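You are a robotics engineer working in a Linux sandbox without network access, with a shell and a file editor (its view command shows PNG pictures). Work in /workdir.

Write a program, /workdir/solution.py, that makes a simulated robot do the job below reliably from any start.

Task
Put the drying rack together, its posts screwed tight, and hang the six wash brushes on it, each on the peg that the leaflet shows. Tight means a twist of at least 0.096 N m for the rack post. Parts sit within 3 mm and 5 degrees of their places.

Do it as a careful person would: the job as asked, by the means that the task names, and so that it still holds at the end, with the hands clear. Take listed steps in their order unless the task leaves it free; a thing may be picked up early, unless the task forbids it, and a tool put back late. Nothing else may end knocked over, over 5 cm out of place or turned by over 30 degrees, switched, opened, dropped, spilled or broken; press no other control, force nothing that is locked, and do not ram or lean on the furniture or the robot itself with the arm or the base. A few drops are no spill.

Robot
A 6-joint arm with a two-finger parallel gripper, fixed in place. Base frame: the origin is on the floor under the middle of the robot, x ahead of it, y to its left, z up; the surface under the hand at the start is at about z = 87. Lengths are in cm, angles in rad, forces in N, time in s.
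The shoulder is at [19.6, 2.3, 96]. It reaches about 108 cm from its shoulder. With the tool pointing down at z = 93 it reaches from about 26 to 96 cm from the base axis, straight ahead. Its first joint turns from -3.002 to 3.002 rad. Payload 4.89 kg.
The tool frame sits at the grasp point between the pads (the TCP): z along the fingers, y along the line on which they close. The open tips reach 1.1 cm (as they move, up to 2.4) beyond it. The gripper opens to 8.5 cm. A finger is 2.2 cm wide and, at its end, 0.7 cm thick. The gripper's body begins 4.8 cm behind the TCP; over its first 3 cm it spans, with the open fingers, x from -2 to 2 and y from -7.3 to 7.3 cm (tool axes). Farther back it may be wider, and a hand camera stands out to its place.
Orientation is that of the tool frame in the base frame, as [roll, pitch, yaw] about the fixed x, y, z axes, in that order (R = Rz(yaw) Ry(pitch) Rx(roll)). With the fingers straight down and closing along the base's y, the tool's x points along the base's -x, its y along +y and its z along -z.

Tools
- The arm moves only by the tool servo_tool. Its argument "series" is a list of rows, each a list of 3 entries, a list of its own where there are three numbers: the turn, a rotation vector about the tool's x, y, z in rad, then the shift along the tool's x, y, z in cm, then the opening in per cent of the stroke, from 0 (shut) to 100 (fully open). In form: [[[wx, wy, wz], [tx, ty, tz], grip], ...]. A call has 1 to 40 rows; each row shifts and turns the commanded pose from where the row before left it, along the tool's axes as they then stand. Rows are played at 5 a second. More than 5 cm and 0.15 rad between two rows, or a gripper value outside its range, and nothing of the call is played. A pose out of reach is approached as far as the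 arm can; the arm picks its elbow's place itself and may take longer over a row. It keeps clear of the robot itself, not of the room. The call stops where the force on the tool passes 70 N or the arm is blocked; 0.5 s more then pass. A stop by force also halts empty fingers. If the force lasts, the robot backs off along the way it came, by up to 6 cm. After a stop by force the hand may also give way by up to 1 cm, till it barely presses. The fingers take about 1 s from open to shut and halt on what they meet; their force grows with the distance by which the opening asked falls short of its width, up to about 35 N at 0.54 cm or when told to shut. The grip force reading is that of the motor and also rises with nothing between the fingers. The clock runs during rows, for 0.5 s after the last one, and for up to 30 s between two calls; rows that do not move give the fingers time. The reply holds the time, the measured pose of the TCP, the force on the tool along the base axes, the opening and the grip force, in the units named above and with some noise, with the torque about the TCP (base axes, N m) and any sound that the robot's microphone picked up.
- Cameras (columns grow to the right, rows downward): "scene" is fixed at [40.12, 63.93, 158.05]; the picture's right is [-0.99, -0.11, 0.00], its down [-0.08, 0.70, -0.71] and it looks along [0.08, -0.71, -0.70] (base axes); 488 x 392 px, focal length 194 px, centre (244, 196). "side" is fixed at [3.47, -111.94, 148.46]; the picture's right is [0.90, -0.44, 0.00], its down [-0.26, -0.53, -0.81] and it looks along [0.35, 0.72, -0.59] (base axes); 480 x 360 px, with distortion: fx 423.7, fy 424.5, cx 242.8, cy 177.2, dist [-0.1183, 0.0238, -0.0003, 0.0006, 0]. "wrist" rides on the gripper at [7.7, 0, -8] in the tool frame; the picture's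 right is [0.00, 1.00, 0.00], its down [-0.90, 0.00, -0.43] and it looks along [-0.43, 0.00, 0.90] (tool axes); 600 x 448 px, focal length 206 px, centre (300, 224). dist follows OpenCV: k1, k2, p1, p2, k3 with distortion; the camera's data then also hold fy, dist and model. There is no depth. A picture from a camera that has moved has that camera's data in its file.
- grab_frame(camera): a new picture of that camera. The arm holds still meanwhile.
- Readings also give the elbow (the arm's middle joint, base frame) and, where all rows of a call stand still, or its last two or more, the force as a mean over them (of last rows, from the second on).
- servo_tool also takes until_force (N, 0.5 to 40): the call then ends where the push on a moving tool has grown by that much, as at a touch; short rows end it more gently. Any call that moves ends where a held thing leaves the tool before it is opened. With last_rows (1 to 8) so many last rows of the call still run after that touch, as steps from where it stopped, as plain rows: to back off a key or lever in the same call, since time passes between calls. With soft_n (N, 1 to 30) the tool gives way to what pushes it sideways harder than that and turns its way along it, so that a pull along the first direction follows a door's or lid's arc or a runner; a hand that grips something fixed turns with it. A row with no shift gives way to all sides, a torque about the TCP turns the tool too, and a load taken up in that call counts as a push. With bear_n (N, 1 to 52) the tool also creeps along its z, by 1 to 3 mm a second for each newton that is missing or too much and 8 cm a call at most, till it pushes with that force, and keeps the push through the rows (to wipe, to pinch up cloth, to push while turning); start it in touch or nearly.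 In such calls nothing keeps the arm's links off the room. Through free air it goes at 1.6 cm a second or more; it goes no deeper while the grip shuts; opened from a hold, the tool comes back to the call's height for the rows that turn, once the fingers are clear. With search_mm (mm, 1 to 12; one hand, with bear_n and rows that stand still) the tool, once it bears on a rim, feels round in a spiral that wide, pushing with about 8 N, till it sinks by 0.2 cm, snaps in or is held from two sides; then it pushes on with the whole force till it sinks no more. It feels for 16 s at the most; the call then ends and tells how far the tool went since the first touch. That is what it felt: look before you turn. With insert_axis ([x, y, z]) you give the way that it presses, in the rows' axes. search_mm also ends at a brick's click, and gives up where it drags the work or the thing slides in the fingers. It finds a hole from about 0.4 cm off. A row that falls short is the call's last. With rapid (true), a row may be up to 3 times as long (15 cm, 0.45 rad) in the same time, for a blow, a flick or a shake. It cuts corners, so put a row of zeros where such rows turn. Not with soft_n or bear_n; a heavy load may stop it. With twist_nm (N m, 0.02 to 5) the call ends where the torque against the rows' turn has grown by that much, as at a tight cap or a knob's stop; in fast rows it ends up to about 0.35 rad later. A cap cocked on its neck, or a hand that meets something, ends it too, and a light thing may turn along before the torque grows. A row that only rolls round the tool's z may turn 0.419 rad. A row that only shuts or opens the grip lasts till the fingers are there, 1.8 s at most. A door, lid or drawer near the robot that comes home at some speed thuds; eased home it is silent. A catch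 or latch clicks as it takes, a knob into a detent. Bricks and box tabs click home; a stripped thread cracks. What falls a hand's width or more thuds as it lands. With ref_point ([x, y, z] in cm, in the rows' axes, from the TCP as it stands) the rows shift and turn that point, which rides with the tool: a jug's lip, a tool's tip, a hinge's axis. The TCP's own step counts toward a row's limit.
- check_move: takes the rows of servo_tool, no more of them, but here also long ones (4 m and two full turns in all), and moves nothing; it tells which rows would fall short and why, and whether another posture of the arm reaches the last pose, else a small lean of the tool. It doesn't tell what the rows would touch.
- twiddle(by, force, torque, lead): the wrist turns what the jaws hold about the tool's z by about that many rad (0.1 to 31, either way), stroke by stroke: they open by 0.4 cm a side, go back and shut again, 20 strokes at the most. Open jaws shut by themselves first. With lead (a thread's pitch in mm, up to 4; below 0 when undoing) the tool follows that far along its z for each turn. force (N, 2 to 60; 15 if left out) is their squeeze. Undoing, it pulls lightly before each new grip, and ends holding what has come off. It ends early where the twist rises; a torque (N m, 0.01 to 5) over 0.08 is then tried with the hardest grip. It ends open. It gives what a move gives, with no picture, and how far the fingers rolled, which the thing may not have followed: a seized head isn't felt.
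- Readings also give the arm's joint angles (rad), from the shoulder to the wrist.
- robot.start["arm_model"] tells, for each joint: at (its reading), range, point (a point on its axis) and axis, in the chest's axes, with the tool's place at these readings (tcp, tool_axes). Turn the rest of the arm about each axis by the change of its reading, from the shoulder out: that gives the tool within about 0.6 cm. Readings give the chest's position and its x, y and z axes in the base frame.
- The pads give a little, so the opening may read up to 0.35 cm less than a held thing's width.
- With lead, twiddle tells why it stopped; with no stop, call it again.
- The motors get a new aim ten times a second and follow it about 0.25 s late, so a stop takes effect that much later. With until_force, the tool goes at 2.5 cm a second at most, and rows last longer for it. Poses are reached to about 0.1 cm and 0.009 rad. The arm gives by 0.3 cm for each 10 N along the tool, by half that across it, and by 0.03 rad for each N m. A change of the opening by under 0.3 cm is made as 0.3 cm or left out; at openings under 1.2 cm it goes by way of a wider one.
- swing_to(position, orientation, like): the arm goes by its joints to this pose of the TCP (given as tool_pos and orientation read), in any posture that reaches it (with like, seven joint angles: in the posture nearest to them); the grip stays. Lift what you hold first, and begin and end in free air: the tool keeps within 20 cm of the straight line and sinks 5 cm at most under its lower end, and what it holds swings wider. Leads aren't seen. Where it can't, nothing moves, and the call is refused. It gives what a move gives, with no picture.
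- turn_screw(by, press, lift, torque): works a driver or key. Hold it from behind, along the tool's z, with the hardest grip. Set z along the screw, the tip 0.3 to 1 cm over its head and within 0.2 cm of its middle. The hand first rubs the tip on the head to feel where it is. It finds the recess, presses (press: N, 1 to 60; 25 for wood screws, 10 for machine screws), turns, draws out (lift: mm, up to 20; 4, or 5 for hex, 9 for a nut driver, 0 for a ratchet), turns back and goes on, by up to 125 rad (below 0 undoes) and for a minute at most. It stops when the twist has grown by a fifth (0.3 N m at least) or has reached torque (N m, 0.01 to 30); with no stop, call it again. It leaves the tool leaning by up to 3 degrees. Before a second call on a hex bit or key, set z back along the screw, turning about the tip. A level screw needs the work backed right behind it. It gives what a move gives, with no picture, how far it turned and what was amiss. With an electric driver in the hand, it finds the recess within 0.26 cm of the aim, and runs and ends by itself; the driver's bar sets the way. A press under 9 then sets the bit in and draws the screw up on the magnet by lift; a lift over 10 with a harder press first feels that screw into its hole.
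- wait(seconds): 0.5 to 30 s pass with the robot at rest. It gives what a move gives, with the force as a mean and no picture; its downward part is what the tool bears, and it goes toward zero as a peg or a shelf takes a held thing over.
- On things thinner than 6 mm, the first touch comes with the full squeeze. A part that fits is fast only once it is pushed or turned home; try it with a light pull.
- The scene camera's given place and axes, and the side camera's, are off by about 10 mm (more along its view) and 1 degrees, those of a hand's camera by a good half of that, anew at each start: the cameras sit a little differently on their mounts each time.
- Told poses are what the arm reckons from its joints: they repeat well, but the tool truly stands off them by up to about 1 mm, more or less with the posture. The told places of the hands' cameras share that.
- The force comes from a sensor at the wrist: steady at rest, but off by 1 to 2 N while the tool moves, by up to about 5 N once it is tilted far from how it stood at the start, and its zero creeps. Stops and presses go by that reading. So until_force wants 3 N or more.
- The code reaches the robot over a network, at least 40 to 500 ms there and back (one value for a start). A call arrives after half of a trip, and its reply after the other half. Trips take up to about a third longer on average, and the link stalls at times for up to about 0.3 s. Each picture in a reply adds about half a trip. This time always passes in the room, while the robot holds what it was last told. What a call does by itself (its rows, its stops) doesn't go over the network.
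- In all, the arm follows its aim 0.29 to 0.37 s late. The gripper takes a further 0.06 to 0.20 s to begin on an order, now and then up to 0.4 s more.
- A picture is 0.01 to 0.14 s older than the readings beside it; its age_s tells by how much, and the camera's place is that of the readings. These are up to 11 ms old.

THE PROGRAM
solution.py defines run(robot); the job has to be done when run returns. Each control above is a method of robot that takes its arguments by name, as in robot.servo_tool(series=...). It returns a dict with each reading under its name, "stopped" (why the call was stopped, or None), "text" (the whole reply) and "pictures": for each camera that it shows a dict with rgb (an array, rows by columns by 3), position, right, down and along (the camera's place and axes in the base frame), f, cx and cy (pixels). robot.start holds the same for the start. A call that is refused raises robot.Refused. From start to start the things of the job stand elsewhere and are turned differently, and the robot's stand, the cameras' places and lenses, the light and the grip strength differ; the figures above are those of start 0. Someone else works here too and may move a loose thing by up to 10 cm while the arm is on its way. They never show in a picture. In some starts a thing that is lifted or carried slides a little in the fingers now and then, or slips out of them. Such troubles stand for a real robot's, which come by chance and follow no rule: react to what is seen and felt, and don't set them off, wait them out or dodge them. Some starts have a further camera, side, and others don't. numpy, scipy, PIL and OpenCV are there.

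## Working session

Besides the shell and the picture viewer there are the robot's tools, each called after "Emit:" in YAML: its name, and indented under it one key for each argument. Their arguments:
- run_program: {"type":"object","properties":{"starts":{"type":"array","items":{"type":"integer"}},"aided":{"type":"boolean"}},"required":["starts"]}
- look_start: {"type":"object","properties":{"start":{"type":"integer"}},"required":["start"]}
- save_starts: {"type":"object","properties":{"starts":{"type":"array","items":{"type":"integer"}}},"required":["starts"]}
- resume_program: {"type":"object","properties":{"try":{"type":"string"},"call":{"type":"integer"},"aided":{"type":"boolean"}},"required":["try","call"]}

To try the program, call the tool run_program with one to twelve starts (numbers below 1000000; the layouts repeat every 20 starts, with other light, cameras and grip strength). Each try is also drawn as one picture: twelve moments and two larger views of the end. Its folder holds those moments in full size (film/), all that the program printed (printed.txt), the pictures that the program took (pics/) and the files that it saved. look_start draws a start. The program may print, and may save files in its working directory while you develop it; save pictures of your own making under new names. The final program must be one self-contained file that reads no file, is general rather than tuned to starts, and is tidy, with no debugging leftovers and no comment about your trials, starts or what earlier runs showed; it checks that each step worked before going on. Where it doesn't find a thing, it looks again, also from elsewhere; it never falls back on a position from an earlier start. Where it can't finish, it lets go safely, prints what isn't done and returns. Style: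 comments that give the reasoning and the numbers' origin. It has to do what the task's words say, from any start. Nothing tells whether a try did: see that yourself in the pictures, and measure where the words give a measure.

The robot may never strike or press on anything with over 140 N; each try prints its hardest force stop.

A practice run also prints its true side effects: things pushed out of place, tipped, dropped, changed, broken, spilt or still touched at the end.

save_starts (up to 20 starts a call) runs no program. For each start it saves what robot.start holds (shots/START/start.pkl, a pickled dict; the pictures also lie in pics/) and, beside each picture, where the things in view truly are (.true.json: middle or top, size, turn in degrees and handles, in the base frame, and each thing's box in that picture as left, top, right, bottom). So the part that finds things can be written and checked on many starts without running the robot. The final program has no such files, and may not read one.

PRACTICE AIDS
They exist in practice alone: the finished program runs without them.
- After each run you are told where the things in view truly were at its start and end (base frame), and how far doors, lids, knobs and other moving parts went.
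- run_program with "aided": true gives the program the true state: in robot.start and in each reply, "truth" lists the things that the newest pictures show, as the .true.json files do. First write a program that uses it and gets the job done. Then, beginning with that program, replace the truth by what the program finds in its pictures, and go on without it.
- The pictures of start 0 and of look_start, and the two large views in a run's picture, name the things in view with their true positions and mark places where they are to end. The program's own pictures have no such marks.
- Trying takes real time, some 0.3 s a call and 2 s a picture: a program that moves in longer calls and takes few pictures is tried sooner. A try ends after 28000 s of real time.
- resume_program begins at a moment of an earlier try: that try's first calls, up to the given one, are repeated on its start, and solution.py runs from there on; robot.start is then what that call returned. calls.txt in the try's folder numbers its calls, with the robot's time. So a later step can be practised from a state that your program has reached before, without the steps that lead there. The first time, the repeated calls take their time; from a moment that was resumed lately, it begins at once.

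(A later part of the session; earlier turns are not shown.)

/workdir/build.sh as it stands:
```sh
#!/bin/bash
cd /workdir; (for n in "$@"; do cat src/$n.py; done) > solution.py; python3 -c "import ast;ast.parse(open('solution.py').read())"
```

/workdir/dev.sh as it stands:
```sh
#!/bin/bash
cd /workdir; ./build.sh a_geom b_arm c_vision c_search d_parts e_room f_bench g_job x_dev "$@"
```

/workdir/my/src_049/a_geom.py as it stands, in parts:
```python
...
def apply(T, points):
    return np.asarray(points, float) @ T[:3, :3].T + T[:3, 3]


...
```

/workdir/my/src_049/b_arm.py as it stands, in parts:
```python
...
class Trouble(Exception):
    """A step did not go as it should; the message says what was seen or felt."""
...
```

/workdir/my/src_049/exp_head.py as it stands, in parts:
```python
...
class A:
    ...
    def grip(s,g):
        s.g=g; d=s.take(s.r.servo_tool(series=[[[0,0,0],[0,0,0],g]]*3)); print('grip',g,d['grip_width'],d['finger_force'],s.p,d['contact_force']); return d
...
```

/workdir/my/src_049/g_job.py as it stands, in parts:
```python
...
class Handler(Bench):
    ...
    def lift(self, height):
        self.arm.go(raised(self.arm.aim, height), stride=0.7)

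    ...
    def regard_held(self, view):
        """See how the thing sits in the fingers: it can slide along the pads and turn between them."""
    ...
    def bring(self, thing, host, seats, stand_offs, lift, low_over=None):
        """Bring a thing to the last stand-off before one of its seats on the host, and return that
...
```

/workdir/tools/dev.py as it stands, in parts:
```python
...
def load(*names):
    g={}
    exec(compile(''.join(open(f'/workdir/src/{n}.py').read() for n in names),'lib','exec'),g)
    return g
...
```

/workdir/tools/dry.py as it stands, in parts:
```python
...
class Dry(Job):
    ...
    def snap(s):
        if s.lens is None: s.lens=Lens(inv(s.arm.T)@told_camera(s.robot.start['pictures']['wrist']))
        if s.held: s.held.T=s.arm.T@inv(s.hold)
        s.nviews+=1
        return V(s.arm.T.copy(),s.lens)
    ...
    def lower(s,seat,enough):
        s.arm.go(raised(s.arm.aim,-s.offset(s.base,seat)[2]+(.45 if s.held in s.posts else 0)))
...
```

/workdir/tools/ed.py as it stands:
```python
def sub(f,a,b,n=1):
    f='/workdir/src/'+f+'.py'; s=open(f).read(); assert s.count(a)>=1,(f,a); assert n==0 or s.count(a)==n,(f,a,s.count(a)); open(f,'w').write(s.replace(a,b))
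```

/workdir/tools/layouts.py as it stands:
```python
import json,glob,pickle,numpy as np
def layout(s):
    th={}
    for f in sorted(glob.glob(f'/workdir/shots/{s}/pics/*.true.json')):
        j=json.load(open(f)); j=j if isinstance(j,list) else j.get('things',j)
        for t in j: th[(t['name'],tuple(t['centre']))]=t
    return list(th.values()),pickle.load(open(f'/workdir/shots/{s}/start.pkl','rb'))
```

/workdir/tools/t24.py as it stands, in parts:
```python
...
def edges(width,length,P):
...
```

View /workdir/my/m330.png

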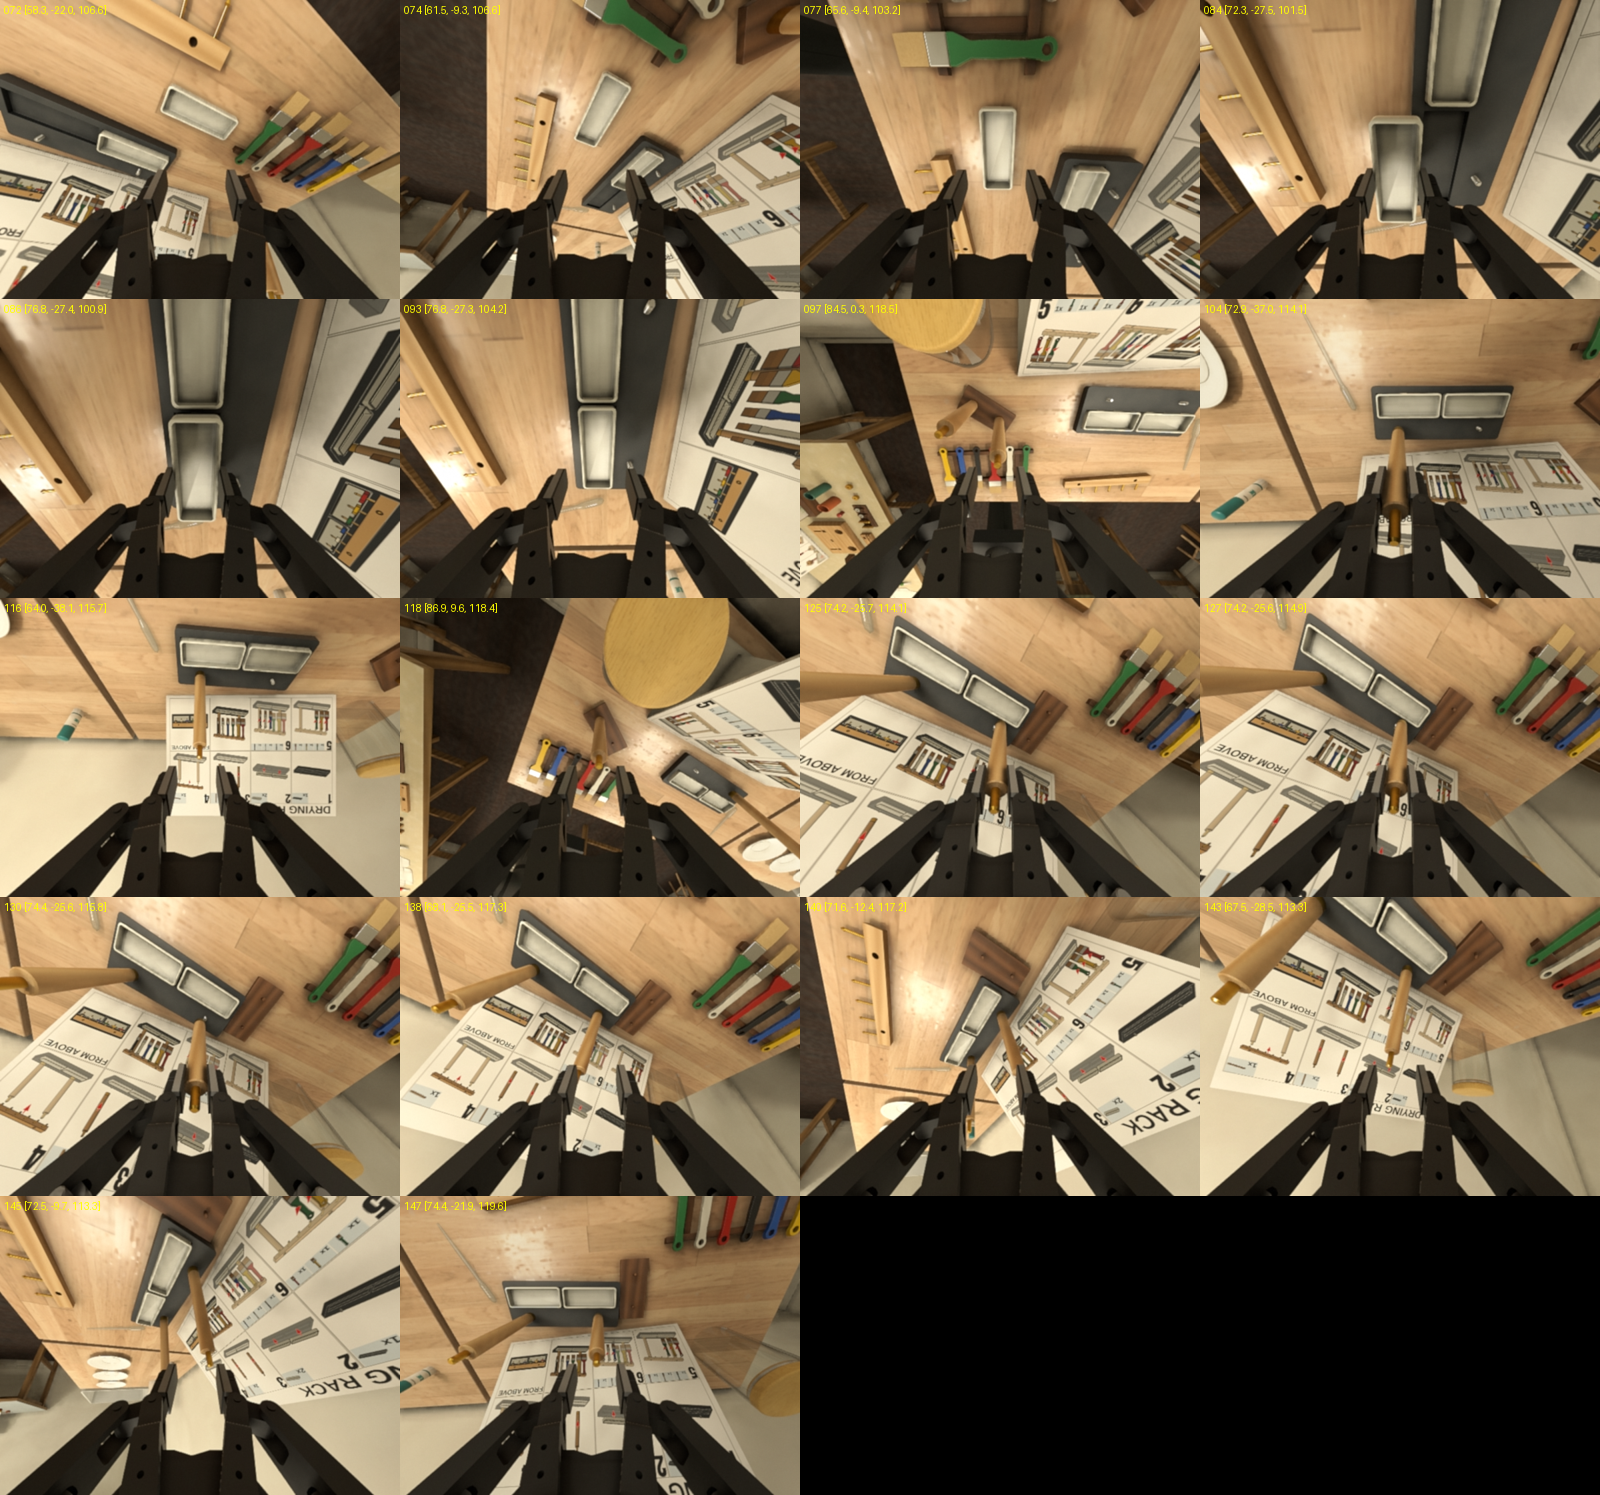

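```bash
cd /workdir && cat > solution.py <<'E'
def run(robot):
    print(robot.start["tool_pos"], robot.start["orientation"], robot.start["grip_width"], robot.start["contact_force"])
    for cam in ("wrist",):
        r = robot.grab_frame(camera=cam)
        for t in r["truth"]:
            if "post" in t["name"] or "base" in t["name"]: print(t["name"], t.get("centre"), t.get("yaw"), t.get("tilt"))
E
cat tools/mkresume.py; cat src/x_dev.py; cat tools/log.py
```

```text
"""mkresume.py RUN CALL body.py : writes src/z_res.py, which restores the job's state as of that call"""
import sys,glob,pickle,base64
run=glob.glob('/workdir/runs/%s*'%sys.argv[1])[0]; call=int(sys.argv[2])
G=pickle.load(open(run+'/log.pkl','rb'))
after=[g for g in G if g['call']>call]; g=after[0] if after else G[-1]
first=[h for h in G if all(s[0] is not None for s in h['state'])][0]
keep={k:g[k] for k in ('told','mount','doubt_px','desk','fixtures','state')}; keep['first']=first['state']
keep={k:pickle.loads(pickle.dumps(v)) for k,v in keep.items()}
def plain(v):
    import numpy as np
    if isinstance(v,np.ndarray): return {'a':v.round(6).tolist()}
    if isinstance(v,(list,tuple)): return [plain(x) for x in v]
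    if isinstance(v,np.bool_): return bool(v)
    return v
open('/workdir/src/z_res.py','w').write('''

def _un(v):
    return np.array(v['a']) if isinstance(v, dict) else [_un(x) for x in v] if isinstance(v, list) else v
_S = {k: _un(v) for k, v in %r.items()}
def _restore(job):
    job.lens = Lens(_S['told']); job.lens.mount = _S['mount']; job.lens.doubt_px = _S['doubt_px']
    job.desk = _S['desk']; job.fixtures = [tuple(b) for b in _S['fixtures']]
    for t, (T, lost, seat) in zip(job.things, _S['first']):
        if t in job.brushes: job.settle(t, T)
        t.T = T
    for twins in (job.dishes, job.posts): twins.sort(key=lambda t: t.middle @ job.desk[:3, 0])
    for t, (T, lost, seat) in zip(job.things, _S['state']):
        t.T, t.lost, t.seat = T, lost, seat; t.tight = t in job.posts and seat is not None
'''%{k:plain(v) for k,v in keep.items()})


import pickle, time as _time
np.set_printoptions(precision=3, suppress=True, linewidth=220)
LOG = []; NOTES = []
def _dev():
    global run
    calls = [0]
    class Spy:
        def __init__(self, robot):
            self._r = robot; self.start = robot.start; self.Refused = robot.Refused
        def __getattr__(self, name):
            f = getattr(self._r, name)
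            def g(**k):
                r = f(**k); calls[0] += 1
                if r.get('truth') is not None: Spy.truth = r['truth']
                if name == 'grab_frame': Spy.raw = np.asarray(r['pictures']['wrist']['rgb']).astype(np.uint8)
                if name != 'grab_frame':
                    odd = [(a, str(b)[:120]) for a, b in r.items() if not a.startswith('stopped') and a not in ('text','pictures','truth','time','tool_pos','orientation','contact_force','ft_torque','grip_width','finger_force','joint angles','elbow','chest position','chest axes',"joints allow a turn about the tool's z of") and 'mean' not in a]
                    print('    #%d %s t%.0f' % (calls[0], name[:5], r['time']), len(k.get('series', [])), {a: b for a, b in k.items() if a not in ('series', 'insert_axis')} or '', r['tool_pos'], 'F', r['contact_force'], 'w', r['grip_width'], (r.get('stopped') or '')[:70], odd or '')
                return r
            return g
    Spy.truth = None
    snap, measure, attempt, offset = Bench.snap, Bench.measure, Job.attempt, Job.offset
    def snap2(self):
        v = snap(self); v.n = len(LOG); v.truth = Spy.truth
        LOG.append(dict(call=calls[0], jpg=cv2.imencode('.png', Spy.raw)[1], f=v.f, centre=v.centre, hand=v.hand, width=v.width, truth=Spy.truth, mount=self.lens.mount, told=self.lens.told,
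                        state=[(t.T, t.lost, t.seat) for t in self.things], desk=self.desk, fixtures=list(self.fixtures), held=self.things.index(self.held) if self.held else None, hold=self.hold,
                        grip=vars(self.grip) if self.grip else None, doubt_px=self.lens.doubt_px))
        print('    #%d view %d' % (calls[0], v.n))
        return v
    def measure2(self, thing, T, views, doubt, pivot=None):
        f = measure(self, thing, T, views, doubt, pivot)
        if not quiet[0]:
            print('      fit %s v%s s%.2f l%.2f n%d' % (thing.part.name, [v.n for v in views], f.support, f.likeness, f.count), 'step', step_between(T, f.T), 'mid', apply(f.T, thing.part.middle))
        return f
    quiet = [0]
    def hush(name):
        old = getattr(Bench, name)
        def new(self, *a, **k):
            quiet[0] += 1; t0 = _time.process_time()
            try: r = old(self, *a, **k)
            finally: quiet[0] -= 1
            rs = r if isinstance(r, list) else [r]
            print('      %s %s cpu %.1f' % (name, a[0].part.name if name == 'spot' else '', _time.process_time() - t0), *['[%s s%.2f l%.2f n%d]' % (f.T[:3, 3].round(1), f.support, f.likeness, f.count) for f in rs[:3] if f.T is not None])
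            return r
        setattr(Bench, name, new)
    hush('spot'); hush('sight_base')
    def attempt2(self, name, *step):
        print('==', name, '#%d' % calls[0], 'cpu %.0f' % _time.process_time())
        def spy(*a):
            try: step[0](*a)
            except Trouble as t: NOTES.append('#%d %s: %s' % (calls[0], name, t)); raise
        r = attempt(self, name, spy, *step[1:])
        if name.startswith('find') and self.lens: print('   mount', step_between(self.lens.told, self.lens.mount), 'desk', self.desk[:3, 3], np.degrees(heading(self.desk)))
        return r
    def offset2(self, host, seat):
        o = offset(self, host, seat); print('      offset', o); return o
    Bench.snap, Bench.measure, Job.attempt, Job.offset = snap2, measure2, attempt2, offset2
    plain = run
    def run(robot):
        try: plain(Spy(robot))
        finally:
            pickle.dump(LOG, open('log.pkl', 'wb')); print(' ' * 1900); print('\n'.join(NOTES)); print('cpu %.0f' % _time.process_time())
_dev()
from dev import *
L=load('a_geom','b_arm','c_vision','c_search','d_parts','e_room','f_bench','g_job'); globals().update(L)
class Fake:
    def __init__(s,start): s.start=start
def open_log(run,start=None):
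    import re
    run=glob.glob('/workdir/runs/%s*'%run)[0]
    G=pickle.load(open(run+'/log.pkl','rb'))
    n=int(re.search(r'start(\d+)',run).group(1))%20
    job=Job(Fake(pickle.load(open('/workdir/shots/%d/start.pkl'%n,'rb'))))
    job.lens=Lens(G[0]['told']); job.G=G
    if int(run.split('/')[-1][:3])<=18:
        D=shift(z=-.05)
        for g in G:
            g['desk']=D@g['desk']; st=[]
            for k,(T,lost,seat) in enumerate(g['state']):
                if T is not None and seat is None and k!=g['held']: T=D@T
                if seat is not None: seat=shift(z=-.05 if k>=6 else .05)@seat
                st.append((T,lost,seat))
            g['state']=st
    return job
def view_of(job,n):
    g=job.G[n]
    v=View(dict(rgb=cv2.imdecode(g['jpg'],1),f=g['f'],cx=g['centre'][0]+.5,cy=g['centre'][1]+.5),g['hand'],g['width'],job.lens); v.n=n; v.truth=g['truth']
    return v
def restore(job,n):
    g=job.G[n]
    job.lens.mount=g['mount']; job.lens.doubt_px=g['doubt_px']; job.desk=g['desk']; job.fixtures=list(g['fixtures'])
    for t,(T,lost,seat) in zip(job.things,g['state']): t.T,t.lost,t.seat=T,lost,seat
    job.held=job.things[g['held']] if g['held'] is not None else None; job.hold=g['hold']
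    if g['grip']:
        job.grip=Grip((0,0,0),1,1); vars(job.grip).update(g['grip'])
    job.arm.T=g['hand'].copy(); job.arm.aim=g['hand'].copy(); job.arm.width=g['width']
    return view_of(job,n)
def show(job,v,things,**k):
    return draw(L,v.behind([]),[],**k) if not things else _show(job,v,things,**k)
def _show(job,view,things,k=3,pad=20,label=None,gamma=1,crop=True):
    im=cv2.resize(np.clip(255*(view.rgb[:,:,::-1]/255)**gamma,0,255).astype(np.uint8),None,fx=k,fy=k,interpolation=cv2.INTER_CUBIC); allp=[]
    for th in things:
        th,T=th if isinstance(th,tuple) else (th,th.T)
        v=view.behind(job.blocks(th,*[o for o in job.things if o.lost]))
        t=Trace(th.part.edges,T,v,3)
        if not t.count: continue
        o,s=t.nearest(0.7); allp.append(t.uv)
        for p,oo,ss in zip(t.uv,o,s):
            cv2.circle(im,tuple(np.rint(((p+0.5)*k-0.5)*8).astype(int)),7,(0,255,0) if abs(oo)<0.6 and ss>0.3 else (255,0,255),-1,cv2.LINE_AA,3)
    if crop and allp:
        p=np.vstack(allp); a=np.maximum(p.min(0)-pad,0).astype(int)*k; b=(p.max(0)+pad).astype(int)*k
        im=im[a[1]:b[1],a[0]:b[0]].copy()
    cv2.putText(im,label or 'v%d'%view.n,(5,18),0,.55,(0,255,255),2)
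    return im
```

Emit:
resume_program:
  try: "049_start330"
  call: 99
  aided: true

```text
start 330: the program ran to its end; ended at 332 s after 1 calls; force stops 0; side effects: br post0 is still touched; picture: runs/050_start330/film.png
truly, at the start (base frame, cm): drying rack base middle [78.5, -29.7, 88.6], turned -92.0 degrees; drip dish middle [65.8, -17.3, 87.8], turned -89.0 degrees; drip dish middle [66.3, -36.5, 87.8], turned 86.0 degrees; peg rail middle [58.0, -29.9, 87.8], turned -85.0 degrees; red wash brush middle [63.0, 1.4, 88.5], turned -88.0 degrees; yellow wash brush middle [62.8, 13.7, 88.5], turned -88.0 degrees; green wash brush middle [63.7, -6.8, 88.5], turned -88.0 degrees; blue wash brush middle [63.4, 9.6, 88.5], turned -88.0 degrees; white wash brush middle [64.0, -2.7, 88.5], turned -88.0 degrees; black wash brush middle [63.9, 5.5, 88.5], turned -88.0 degrees; rack post middle [80.2, 5.5, 97.6], turned -122.0 degrees; rack post middle [76.9, 0.1, 97.6], turned -122.0 degrees; dropper middle [70.0, -48.0, 87.7], turned -160.0 degrees
truly, at the end (base frame, cm): drying rack base middle [78.5, -29.7, 88.6], turned -92.0 degrees; drip dish middle [76.5, -35.4, 89.1], turned -92.0 degrees; drip dish middle [77.0, -23.8, 89.1], turned 88.0 degrees; peg rail middle [58.0, -29.9, 87.8], turned -85.0 degrees; red wash brush middle [63.0, 1.4, 88.5], turned -88.0 degrees; yellow wash brush middle [62.8, 13.7, 88.5], turned -88.0 degrees; green wash brush middle [63.7, -6.8, 88.5], turned -88.0 degrees; blue wash brush middle [63.4, 9.6, 88.5], turned -88.0 degrees; white wash brush middle [64.0, -2.7, 88.5], turned -88.0 degrees; black wash brush middle [63.9, 5.5, 88.5], turned -88.0 degrees; rack post middle [80.2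, 5.5, 98.6], turned -117.0 degrees; rack post middle [80.6, -37.4, 98.4], turned 60.0 degrees; lid middle [92.0, 6.0, 103.7], turned -180.0 degrees; glass storage jar middle [92.0, 6.0, 95.2], turned -180.0 degrees; post holder middle [78.5, 2.8, 88.1], turned -122.0 degrees; brush rest middle [64.2, 3.5, 87.6], turned -88.0 degrees
truly, parts that move: art cupboard drawer slides from 0 (shut) to 445 (open) mm: 0 at the start, 0 to 0 on the way, 0 at the end
[80.18, 5.54, 106.18] [-3.14, 0.0, 0.522] 1.95 [0.1, 0.0, -0.5]
drying rack base [78.5, -29.7, 88.6] -92.0 0
rack post [80.2, 5.5, 98.6] -117.0 0
rack post [80.6, -37.4, 98.4] 60.0 0
post holder [78.5, 2.8, 88.1] -122.0 0
```

```bash
cd /workdir && cat > tools/sheet.py <<'E'
import sys,glob,json
from PIL import Image, ImageDraw
run=glob.glob('/workdir/runs/%s*'%sys.argv[1])[0]; a,b=int(sys.argv[2]),int(sys.argv[3])
fs=sorted(glob.glob(run+'/pics/*_wrist.png'))
num=lambda f:int(f.split('/')[-1][:3])
sel=[f for f in fs if a<=num(f)<=b]
W=4
im=Image.new('RGB',(400*W,299*((len(sel)+W-1)//W)))
for i,f in enumerate(sel):
    t=Image.open(f).resize((400,299)); d=ImageDraw.Draw(t); j=json.load(open(f[:-4]+'.json'))
    d.text((4,4),'%d %s'%(num(f),[round(v,1) for v in j['position']]),fill=(255,255,0))
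    im.paste(t,(400*(i%W),299*(i//W)))
im.save(sys.argv[4]); print([num(f) for f in fs])
E
python3 tools/sheet.py 049_start334 38 100 my/m334.png; python3 tools/sheet.py 049_start331 100 165 my/m331.png
```

```text
[0, 2, 5, 7, 10, 13, 16, 19, 22, 24, 27, 35, 38, 41, 45, 53, 58, 61, 64, 66, 69, 76, 78, 87, 89, 96, 99, 106, 110, 119, 123, 130, 142, 144, 151, 163, 166, 174, 176, 182, 185, 192, 194, 201, 208, 210, 216, 218, 225, 231, 233, 240, 242, 249, 251, 261, 263, 265, 267, 269, 276, 278, 284, 286, 292, 294, 301, 303, 309, 311, 319, 321, 323, 325, 327, 329, 331, 333, 335]
[0, 2, 5, 7, 10, 13, 16, 18, 22, 24, 27, 35, 37, 40, 44, 50, 53, 55, 58, 60, 63, 71, 74, 81, 83, 89, 92, 99, 101, 107, 110, 118, 131, 133, 140, 152, 154, 161, 163, 165, 167, 170, 183, 186, 193, 196, 203, 207, 214, 216, 222, 225, 231, 233, 240, 243, 249, 251, 257, 259, 266, 268, 274, 276, 283, 285, 293, 295, 301, 303, 311, 313, 315, 317, 319, 321, 323, 325, 327]
```

View /workdir/my/m334.png

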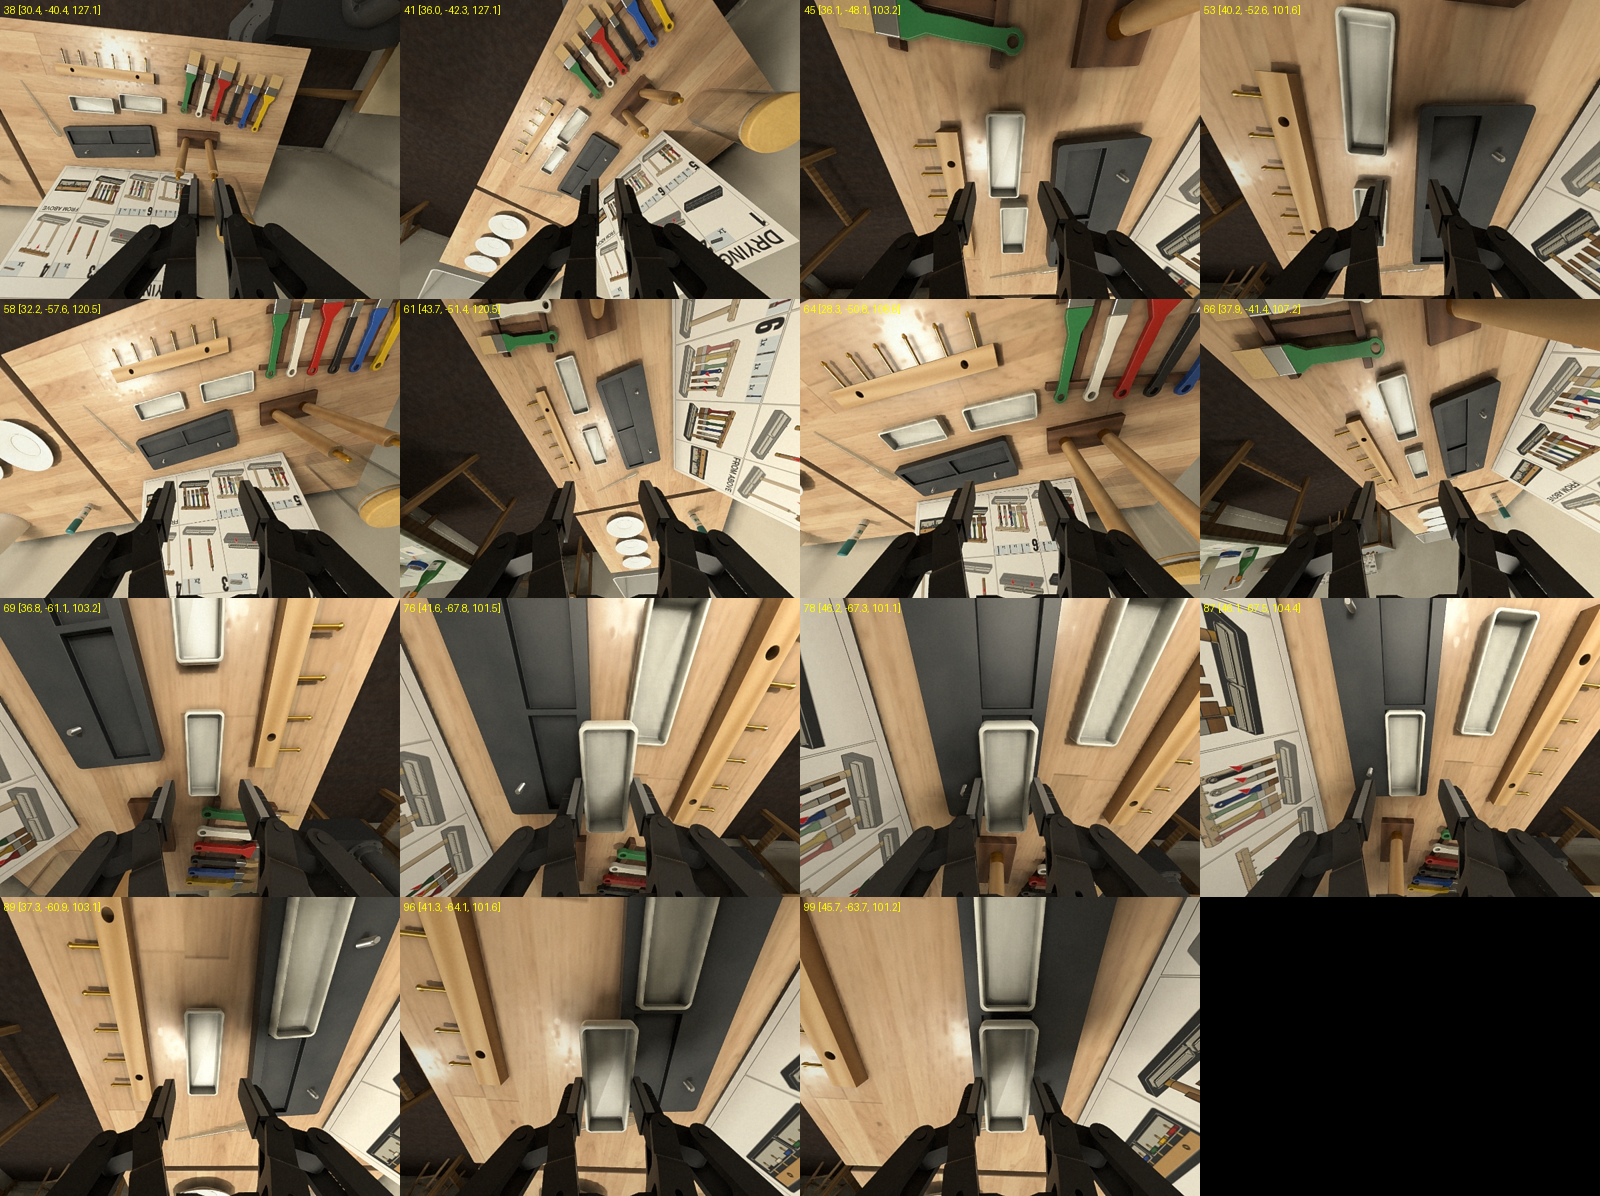

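View /workdir/my/m331.png

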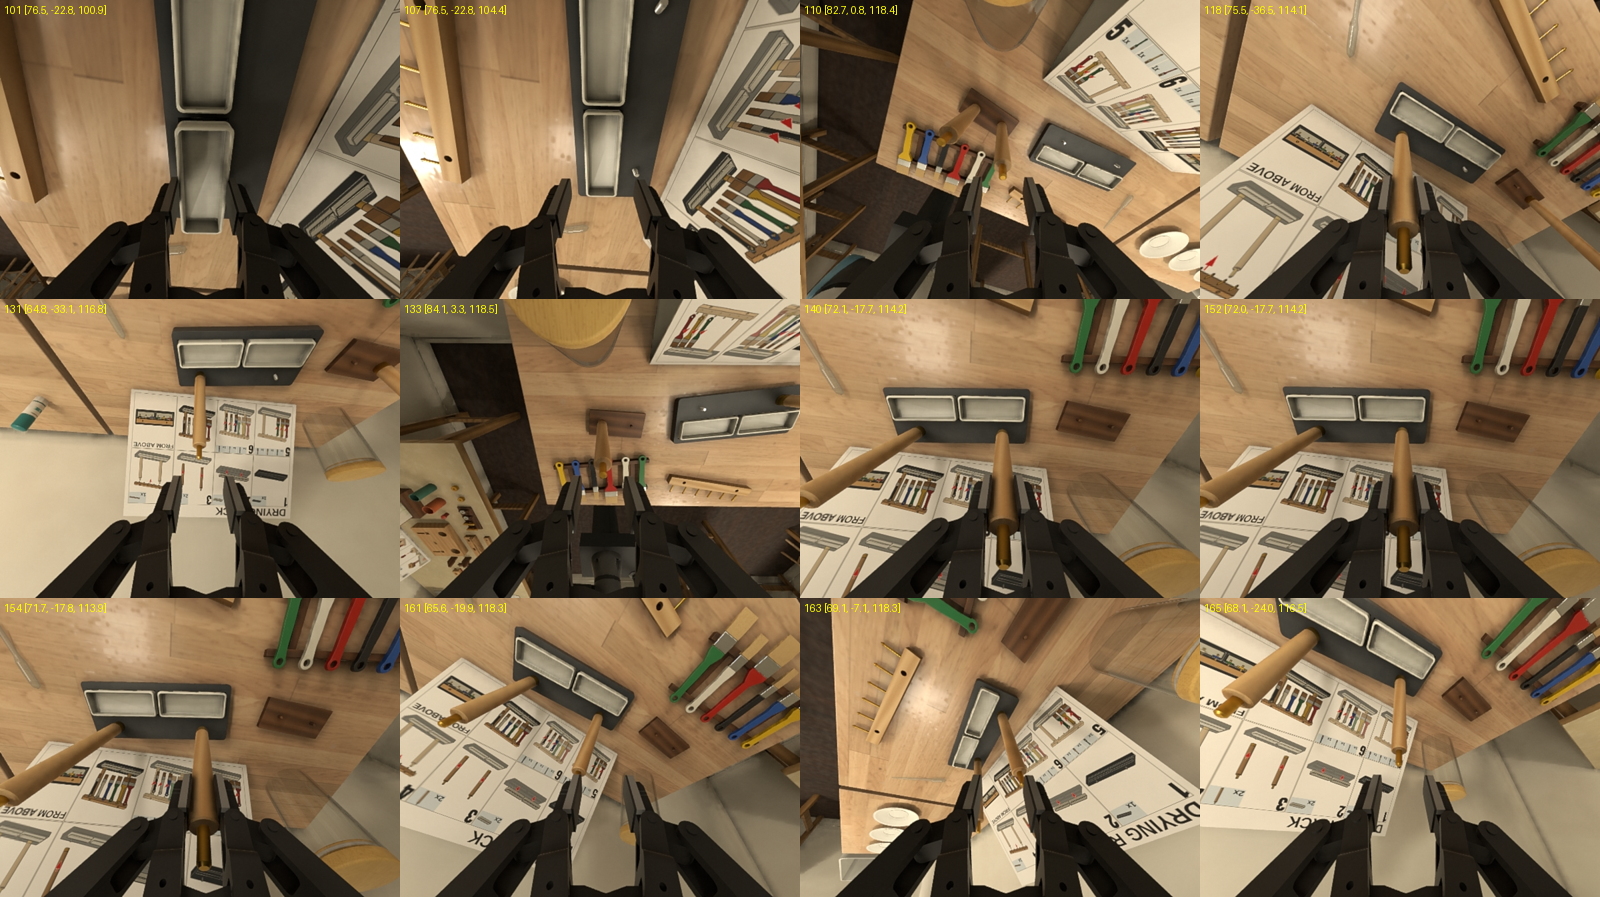

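```bash
cd /workdir/tools && python3 - <<'E'
from ed import sub
sub('g_job','''    def open_hand(self):
''','''    def lift_off(self, height):
        """Lift the held thing off its place. It can slide in the fingers and stay behind, on its pin
        or among its neighbours, so before it is carried it is looked at, and lifted by what it lacks."""
        def lowest():
            return apply(self.held.T, self.held.part.edges.place)[:, 2].min()

        wanted = lowest() + height
        self.lift(height)
        for _ in range(0 if self.grip.rough else 3):
            self.regard_held(self.snap())
            if lowest() > wanted - 0.5:
                break
            self.lift(wanted - lowest())

    def emptied(self):
        """Whether the held thing is gone. The pads' give makes a held thing read up to 0.35 cm narrower."""
        return self.arm.emptied or self.arm.width < self.grip.width - 0.35

    def open_hand(self):
''')
sub('g_job','''turn between them."""
        doubts =''','''turn between them."""
        if self.emptied():
            raise Trouble("it slipped out of the fingers")
        doubts =''')
sub('g_job','''        if self.held and (self.arm.emptied or self.arm.width < self.grip.width - 0.35):
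''','''        if self.held and self.emptied():
''')
sub('g_job','''            self.lift(lift)
''','''            self.lift_off(lift)
''')
sub('g_job','''            self.lower(self.bring(post, self.base, seats, [(0, 0, 2.2)], 3.0), 0.85)
''','''            # It is carried 5.7 cm over the table: should it slide by 2 cm, it still clears pins and studs.
            self.lower(self.bring(post, self.base, seats, [(0, -1.5, 3.7), (0, 0, 2.2)], 4.5), 0.85)
''')
E
cd /workdir; cat tools/drysum.sh; sed -n 1,200p tools/dry.py
```

```text
#!/bin/bash
# only the dry runs with something to report
timeout ${T:-570} python3 /workdir/tools/dry.py "$@" > /workdir/my/dry_b.txt 2>&1
echo "done: $(grep -c rows /workdir/my/dry_b.txt)"
grep -B1 "^   \|Error" /workdir/my/dry_b.txt | grep -v '^--' | sed 's/ bad  near *$//; s/cal8 //; s/ [a-z ]*:g[0-9] / /g; s/ [a-z ]*:g21//g' | cut -c1-260
grep "near \[\|bad {" /workdir/my/dry_b.txt | sed 's/ rows.* bad/ bad/' | cut -c1-150
import os; os.environ['OMP_NUM_THREADS']=os.environ['OPENBLAS_NUM_THREADS']='1'
from dev import *
import time,io,contextlib
from layouts import layout
from data import true_poses
L=load('a_geom','b_arm','c_vision','c_search','d_parts','e_room','f_bench','g_job'); globals().update(L)
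class Refused(Exception): pass
class Rob:
    Refused=Refused
    def __init__(s,start):
        s.start=start; s.T=pose(start['tool_pos'],Rotation.from_euler('xyz',start['orientation']).as_matrix()); s.w=8.5; s.minw=0; s.rows=0; s.calls=0; s.poses=[]; s.chain=Chain(start); s.bad=[]
    def rep(s,**k):
        s.calls+=1
        k['joint angles']=s.chain.joints(s.T); return dict(tool_pos=s.T[:3,3].tolist(),orientation=Rotation.from_matrix(s.T[:3,:3]).as_euler('xyz').tolist(),contact_force=[0,0,0],grip_width=s.w,**k)
    def servo_tool(s,series,**k):
        for w,t,g in series:
            assert norm(w)<=.15 and norm(t)<=5,(w,t)
            s.T=s.T@nudge(np.r_[t,w]); s.w=max(g*.085,s.minw); s.rows+=1; s.poses.append((s.T,s.w,s.job.step))
            q=s.chain.joints(s.T)
            if q is None or q[2]<.2 or s.chain.spare(q)<.01: s.bad.append(s.job.step)
        return s.rep()
    def twiddle(s,**k): return s.rep(stopped='torque asked')
class V:
    wood=np.zeros(3)
    def __init__(s,hand,lens): s.camera=hand@lens.mount; s.hand=hand
class Dry(Job):
    step=''
    def snap(s):
        if s.lens is None: s.lens=Lens(inv(s.arm.T)@told_camera(s.robot.start['pictures']['wrist']))
        if s.held: s.held.T=s.arm.T@inv(s.hold)
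        s.nviews+=1
        return V(s.arm.T.copy(),s.lens)
    def measure(s,thing,T,views,doubt,pivot=None): return Fit(T,.8 if views else 0,300)
    def spot(s,thing,views,*a):
        Ts=[T for T in s.true.get(thing.part.name.split()[0],[]) if s.plausible(thing,T)]
        return [Fit(T,.8,300) for T in Ts]
    def find_desk(s):
        T=s.true['base'][0]; s.snap(); f=s.arm.chain.foot; sw=PAST_MAST-s.arm.reply['joint angles'][0]
        if sw>0: s.arm.go(pose(f)@spin(Z,sw)@pose(-f)@s.arm.T)
        assert s.sweep(bearing(T[:3,3]-s.arm.chain.foot))
        s.set_desk(T if T[:3,1]@(T[:3,3]-s.true['rail'][0][:3,3])>0 else T@spin(Z,np.pi)); s.settle(s.base,T); n=s.nviews
        s.calibrate_camera(); s.notes.append('cal%d'%(s.nviews-n))
    def sight_base(s,*a): return Fit(s.base.T,.8,300)
    def sight_again(s,views,d): return [(v,Fit(s.base.T,.8,300)) for v in views]
    def touch_base(s):
        old=s.arm.feel; s.arm.feel=lambda goal,*a,**k: old(raised(goal,.8),*a,**k) or True
        try: return Job.touch_base(s)
        finally: del s.arm.feel
    def take(s,thing,berths,grips=None):
        Job.take(s,thing,berths,grips); k=99 if s.grip.rough else (grips or thing.part.grips).index(s.grip)
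        if k: s.notes.append('%s:g%d'%(thing.part.name[:4],k))
    def lower(s,seat,enough):
        s.arm.go(raised(s.arm.aim,-s.offset(s.base,seat)[2]+(.45 if s.held in s.posts else 0)))
    def let_go(s):
        th=s.held; Job.let_go(s)
        if th.T[2,3]<s.table+.5 and th in s.brushes: th.T[2,3]=s.table+BRUSH_HALF
    def regard_hung(s,brush,seat):
        r=Job.regard_hung(s,brush,seat); s.nh=getattr(s,'nh',0)+1
        if s.nh in (1,7,14): s.rail.T=s.base.T@RAIL_SEAT@spin(X,.05)
        return (.4,0) if s.nh in (4,10,11) else r
    def level_rail(s):
        Job.level_rail(s)
        if lean(s.rail.T)>.01: s.notes.append('NOLEVEL'); print('no level'); s.rail.T,s.rail.seat=s.base.T@RAIL_SEAT,RAIL_SEAT
    def leave_base(s):
        T=s.base.T; Job.leave_base(s); s.notes.append('base->%s %.2f'%((inv(s.desk)@s.base.T)[:2,3].round(1),heading(inv(s.desk)@s.base.T)))
    def look(s,target,*a,**k):
        v=Job.look(s,target,*a,**k)
        if not v and s.step!='find the desk': s.notes.append('NOVIEW '+s.step)
        return v
    def attempt(s,name,*a):
        s.step=name; return Job.attempt(s,name,*a)
L['calibrate']=lambda lens,T,sightings,h=0:(T,len(sightings))
old_fingers=Arm.fingers
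def fingers(s,width):
    f=sys._getframe(1); g=f.f_locals.get('grip')
    s.robot.minw=g.width if f.f_code.co_name=='shut_hand' and width==g.shut else 0
    return old_fingers(s,width)
Arm.fingers=fingers
def desk_of(th):
    tp=true_poses(L,th); T=tp['base'][0]
    return T if T[:3,1]@(T[:3,3]-tp['rail'][0][:3,3])>0 else T@spin(Z,np.pi)
def mixed(n):
    if n<1000: return layout(n)
    rng=np.random.default_rng(n); i,j=rng.integers(20,size=2); j=(9,12,17,17)[n%4] if 2000<=n<3000 else j; th,_=layout(i); tj,start=layout(j)
    M=desk_of(tj)@level(*rng.uniform(-2,2,2),0,rng.uniform(-.08,.08))@inv(desk_of(th)); out=[]
    for t in th:
        t=dict(t); t['centre']=apply(M,t['centre']).tolist(); t['yaw']=t.get('yaw',0)+np.degrees(heading(M)); out.append(t)
    start['ij']=(int(i),int(j))
    return out,start
def make(n):
    th,start=mixed(n); r=Rob(start); job=r.job=Dry(r); job.true=true_poses(L,th); job.notes=[]; job.nviews=0; job.th=th
    return job
def one(n):
    job=make(n); r=job.robot; t=time.process_time(); out=io.StringIO()
    with contextlib.redirect_stdout(out): job.work()
    others=[]
    for x in job.th:
        c,sz=np.array(x['centre']),np.array(x.get('size',[0,0,0]))
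        if x['name']=='lid': others.append((x['name'],block((c[0]-4.4,c[1]-4.4,87),(c[0]+4.4,c[1]+4.4,105))))
        if x['name']=='dropper': others.append(('dropper',block(-sz/2,sz/2,level(*c,np.radians(x.get('yaw',0))))))
    worst=[]
    for name,b in others:
        g=[]
        for T,w,step in r.poses:
            room=Room(job.arm,[b],width=w); q=r.chain.joints(T)
            if q is not None: g.append((room.distances(np.vstack([np.c_[apply(T,room.hand[:,:3]),room.hand[:,3]],r.chain.spheres(T,q)]))[0],step))
        if min(g)[0]<2: worst.append('%s %.1f %s'%(name,*min(g)))
    lines=out.getvalue().strip().split('\n'); from collections import Counter
    return str(r.start.get('ij',''))+'%d rows %d cpu %.0f short %.1f %s bad %s near %s\n   %s'%(n,r.rows,time.process_time()-t,job.shortfall(job.base.T),' '.join(job.notes),set(r.bad) or '',worst or '','; '.join('%s x%d'%(a,b) for a,b in Counter(l for l in lines if 'is built' not in l).items()))
if __name__=='__main__':
    from multiprocessing import Pool
    ns=[int(a) for a in sys.argv[1:]] or range(20)
    with Pool(2) as p:
        for o in p.imap(one,ns): print(o.rstrip()[:900],flush=True)
```

```bash
cd /workdir && sed -i 's/def emptied(self)/def hold_lost(self)/; s/self\.emptied()/self.hold_lost()/' src/g_job.py && grep -n "hold_lost\|emptied" src/*.py | grep -v "^src/[xyz]" ; timeout 570 python3 tools/dry.py $(seq 0 19) 2000 2001 2002 2003 2004 2005 2006 2007 1001 1002 1003 1004 > my/dry_c.txt 2>&1; sed 's/black brush: the black brush does not hang square x1//; s/cal8 //; s/ bad  near *$//' my/dry_c.txt | grep -v '^ *$' | cut -c1-230
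```

```text
src/b_arm.py:109:        self.emptied = "left the tool" in self.stopped
src/b_arm.py:129:                if self.emptied:
src/g_job.py:142:    def hold_lost(self):
src/g_job.py:144:        return self.arm.emptied or self.arm.width < self.grip.width - 0.35
src/g_job.py:156:        if self.hold_lost():
src/g_job.py:274:        if self.held and self.hold_lost():
0 rows 1528 cpu 7 short -1.7 post:g1 rail:g1
1 rows 1588 cpu 8 short -9.4 dish:g1 post:g2
2 rows 1698 cpu 14 short -0.8 base->[-3. -8.] 0.00 gree:g21
3 rows 1636 cpu 13 short -0.7 dish:g1 base->[-5.  -3.5] -0.00 post:g1 rail:g1 red :g21 gree:g21 whit:g21 blac:g21
4 rows 1609 cpu 7 short -4.2 post:g1
5 rows 1732 cpu 12 short -1.9 base->[ 0.  -0.5] 0.00 post:g1 gree:g21 whit:g21
6 rows 1569 cpu 7 short 0.4
7 rows 1798 cpu 14 short -0.6 dish:g1 base->[-3.  -4.5] -0.00 post:g1 gree:g2 gree:g4
   green brush: the green brush has to be taken another way x1; 
8 rows 1628 cpu 7 short -6.7 post:g2 rail:g1
9 rows 1667 cpu 7 short -8.5 post:g1 yell:g21 blue:g21 blac:g21
10 rows 1650 cpu 6 short 0.1 post:g1 yell:g21 blue:g21
11 rows 1770 cpu 22 short -1.4 base->[ 0.  -0.5] 0.00 post:g1 yell:g21
12 rows 1619 cpu 15 short -3.0 post:g5 red :g1 yell:g21 bad  near ['lid 1.7 red brush']
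13 rows 1623 cpu 7 short -9.9 post:g1
14 rows 1684 cpu 12 short -0.7 base->[-2.  -1.5] 0.00 post:g1 red :g21 yell:g21 blue:g21 blac:g21
15 rows 1573 cpu 7 short -1.5 dish:g1 rail:g1
16 rows 1954 cpu 23 short -0.8 base->[-2.  -2.5] -0.10 dish:g24 dish:g16 base->[ -9.  -10.5] 0.00 post:g1 rail:g16 yell:g18 gree:g18 blue:g18
17 rows 1614 cpu 7 short -7.5 yell:g21 blac:g7 bad  near ['lid 0.9 black brush']
18 rows 1583 cpu 7 short -3.4 dish:g8 post:g1 rail:g1
19 rows 1834 cpu 14 short -2.7 base->[-0.  -0.5] 0.00 post:g1
(4, 9)2000 rows 1661 cpu 7 short -9.9 yell:g21 blue:g21 bad  near ['lid 1.7 left post']
(0, 12)2001 rows 1601 cpu 7 short -3.1 yell:g21 blue:g2
lib:221: UserWarning: Gimbal lock detected. Setting third angle to zero since it is not possible to uniquely determine all angles.
(16, 17)2002 rows 1838 cpu 31 short -6.5 base->[ 0. -0.] -0.00 red :g21 yell:g21 gree:g21 blue:g21 whit:g21 blac:g15
   black brush: the black brush has to be taken another way x1; 
(15, 17)2003 rows 1734 cpu 12 short -5.8 red :g21 gree:g21 whit:g23 NOLEVEL blac:g23
   no level x1; 
(14, 9)2004 rows 1580 cpu 7 short -7.2 red :g21 yell:g21 gree:g21 blue:g21 whit:g21 blac:g2
(6, 12)2005 rows 1667 cpu 15 short -1.5 yell:g21 blue:g21 blac:g2
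(3, 17)2006 rows 1861 cpu 9 short -8.2 red :g21 yell:g21 gree:g21 whit:g2 whit:g5 blac:g2 blac:g15
   white brush: the white brush has to be taken another way x1; black brush: the black brush has to be taken another way x1; 
(7, 17)2007 rows 1912 cpu 10 short -8.4 yell:g21 blue:g21 whit:g5 blac:g15 bad  near ['lid 0.9 black brush']
   white brush: the white brush has to be taken another way x1; black brush: the black brush has to be taken another way x1; 
(18, 12)1001 rows 1627 cpu 6 short -4.5 dish:g8 red :g21 yell:g21 blue:g21 blac:g21
(12, 7)1002 rows 1655 cpu 14 short -0.7 base->[-4. -3.] 0.00
(5, 3)1003 rows 1735 cpu 13 short -1.3 base->[-6. -2.] -0.00 post:g1 gree:g21 whit:g21
(14, 0)1004 rows 1634 cpu 7 short -3.8 post:g1 red :g21 yell:g21 blue:g21 blac:g21
```

```bash
cd /workdir && ./dev.sh
```

```text
(no output)
```

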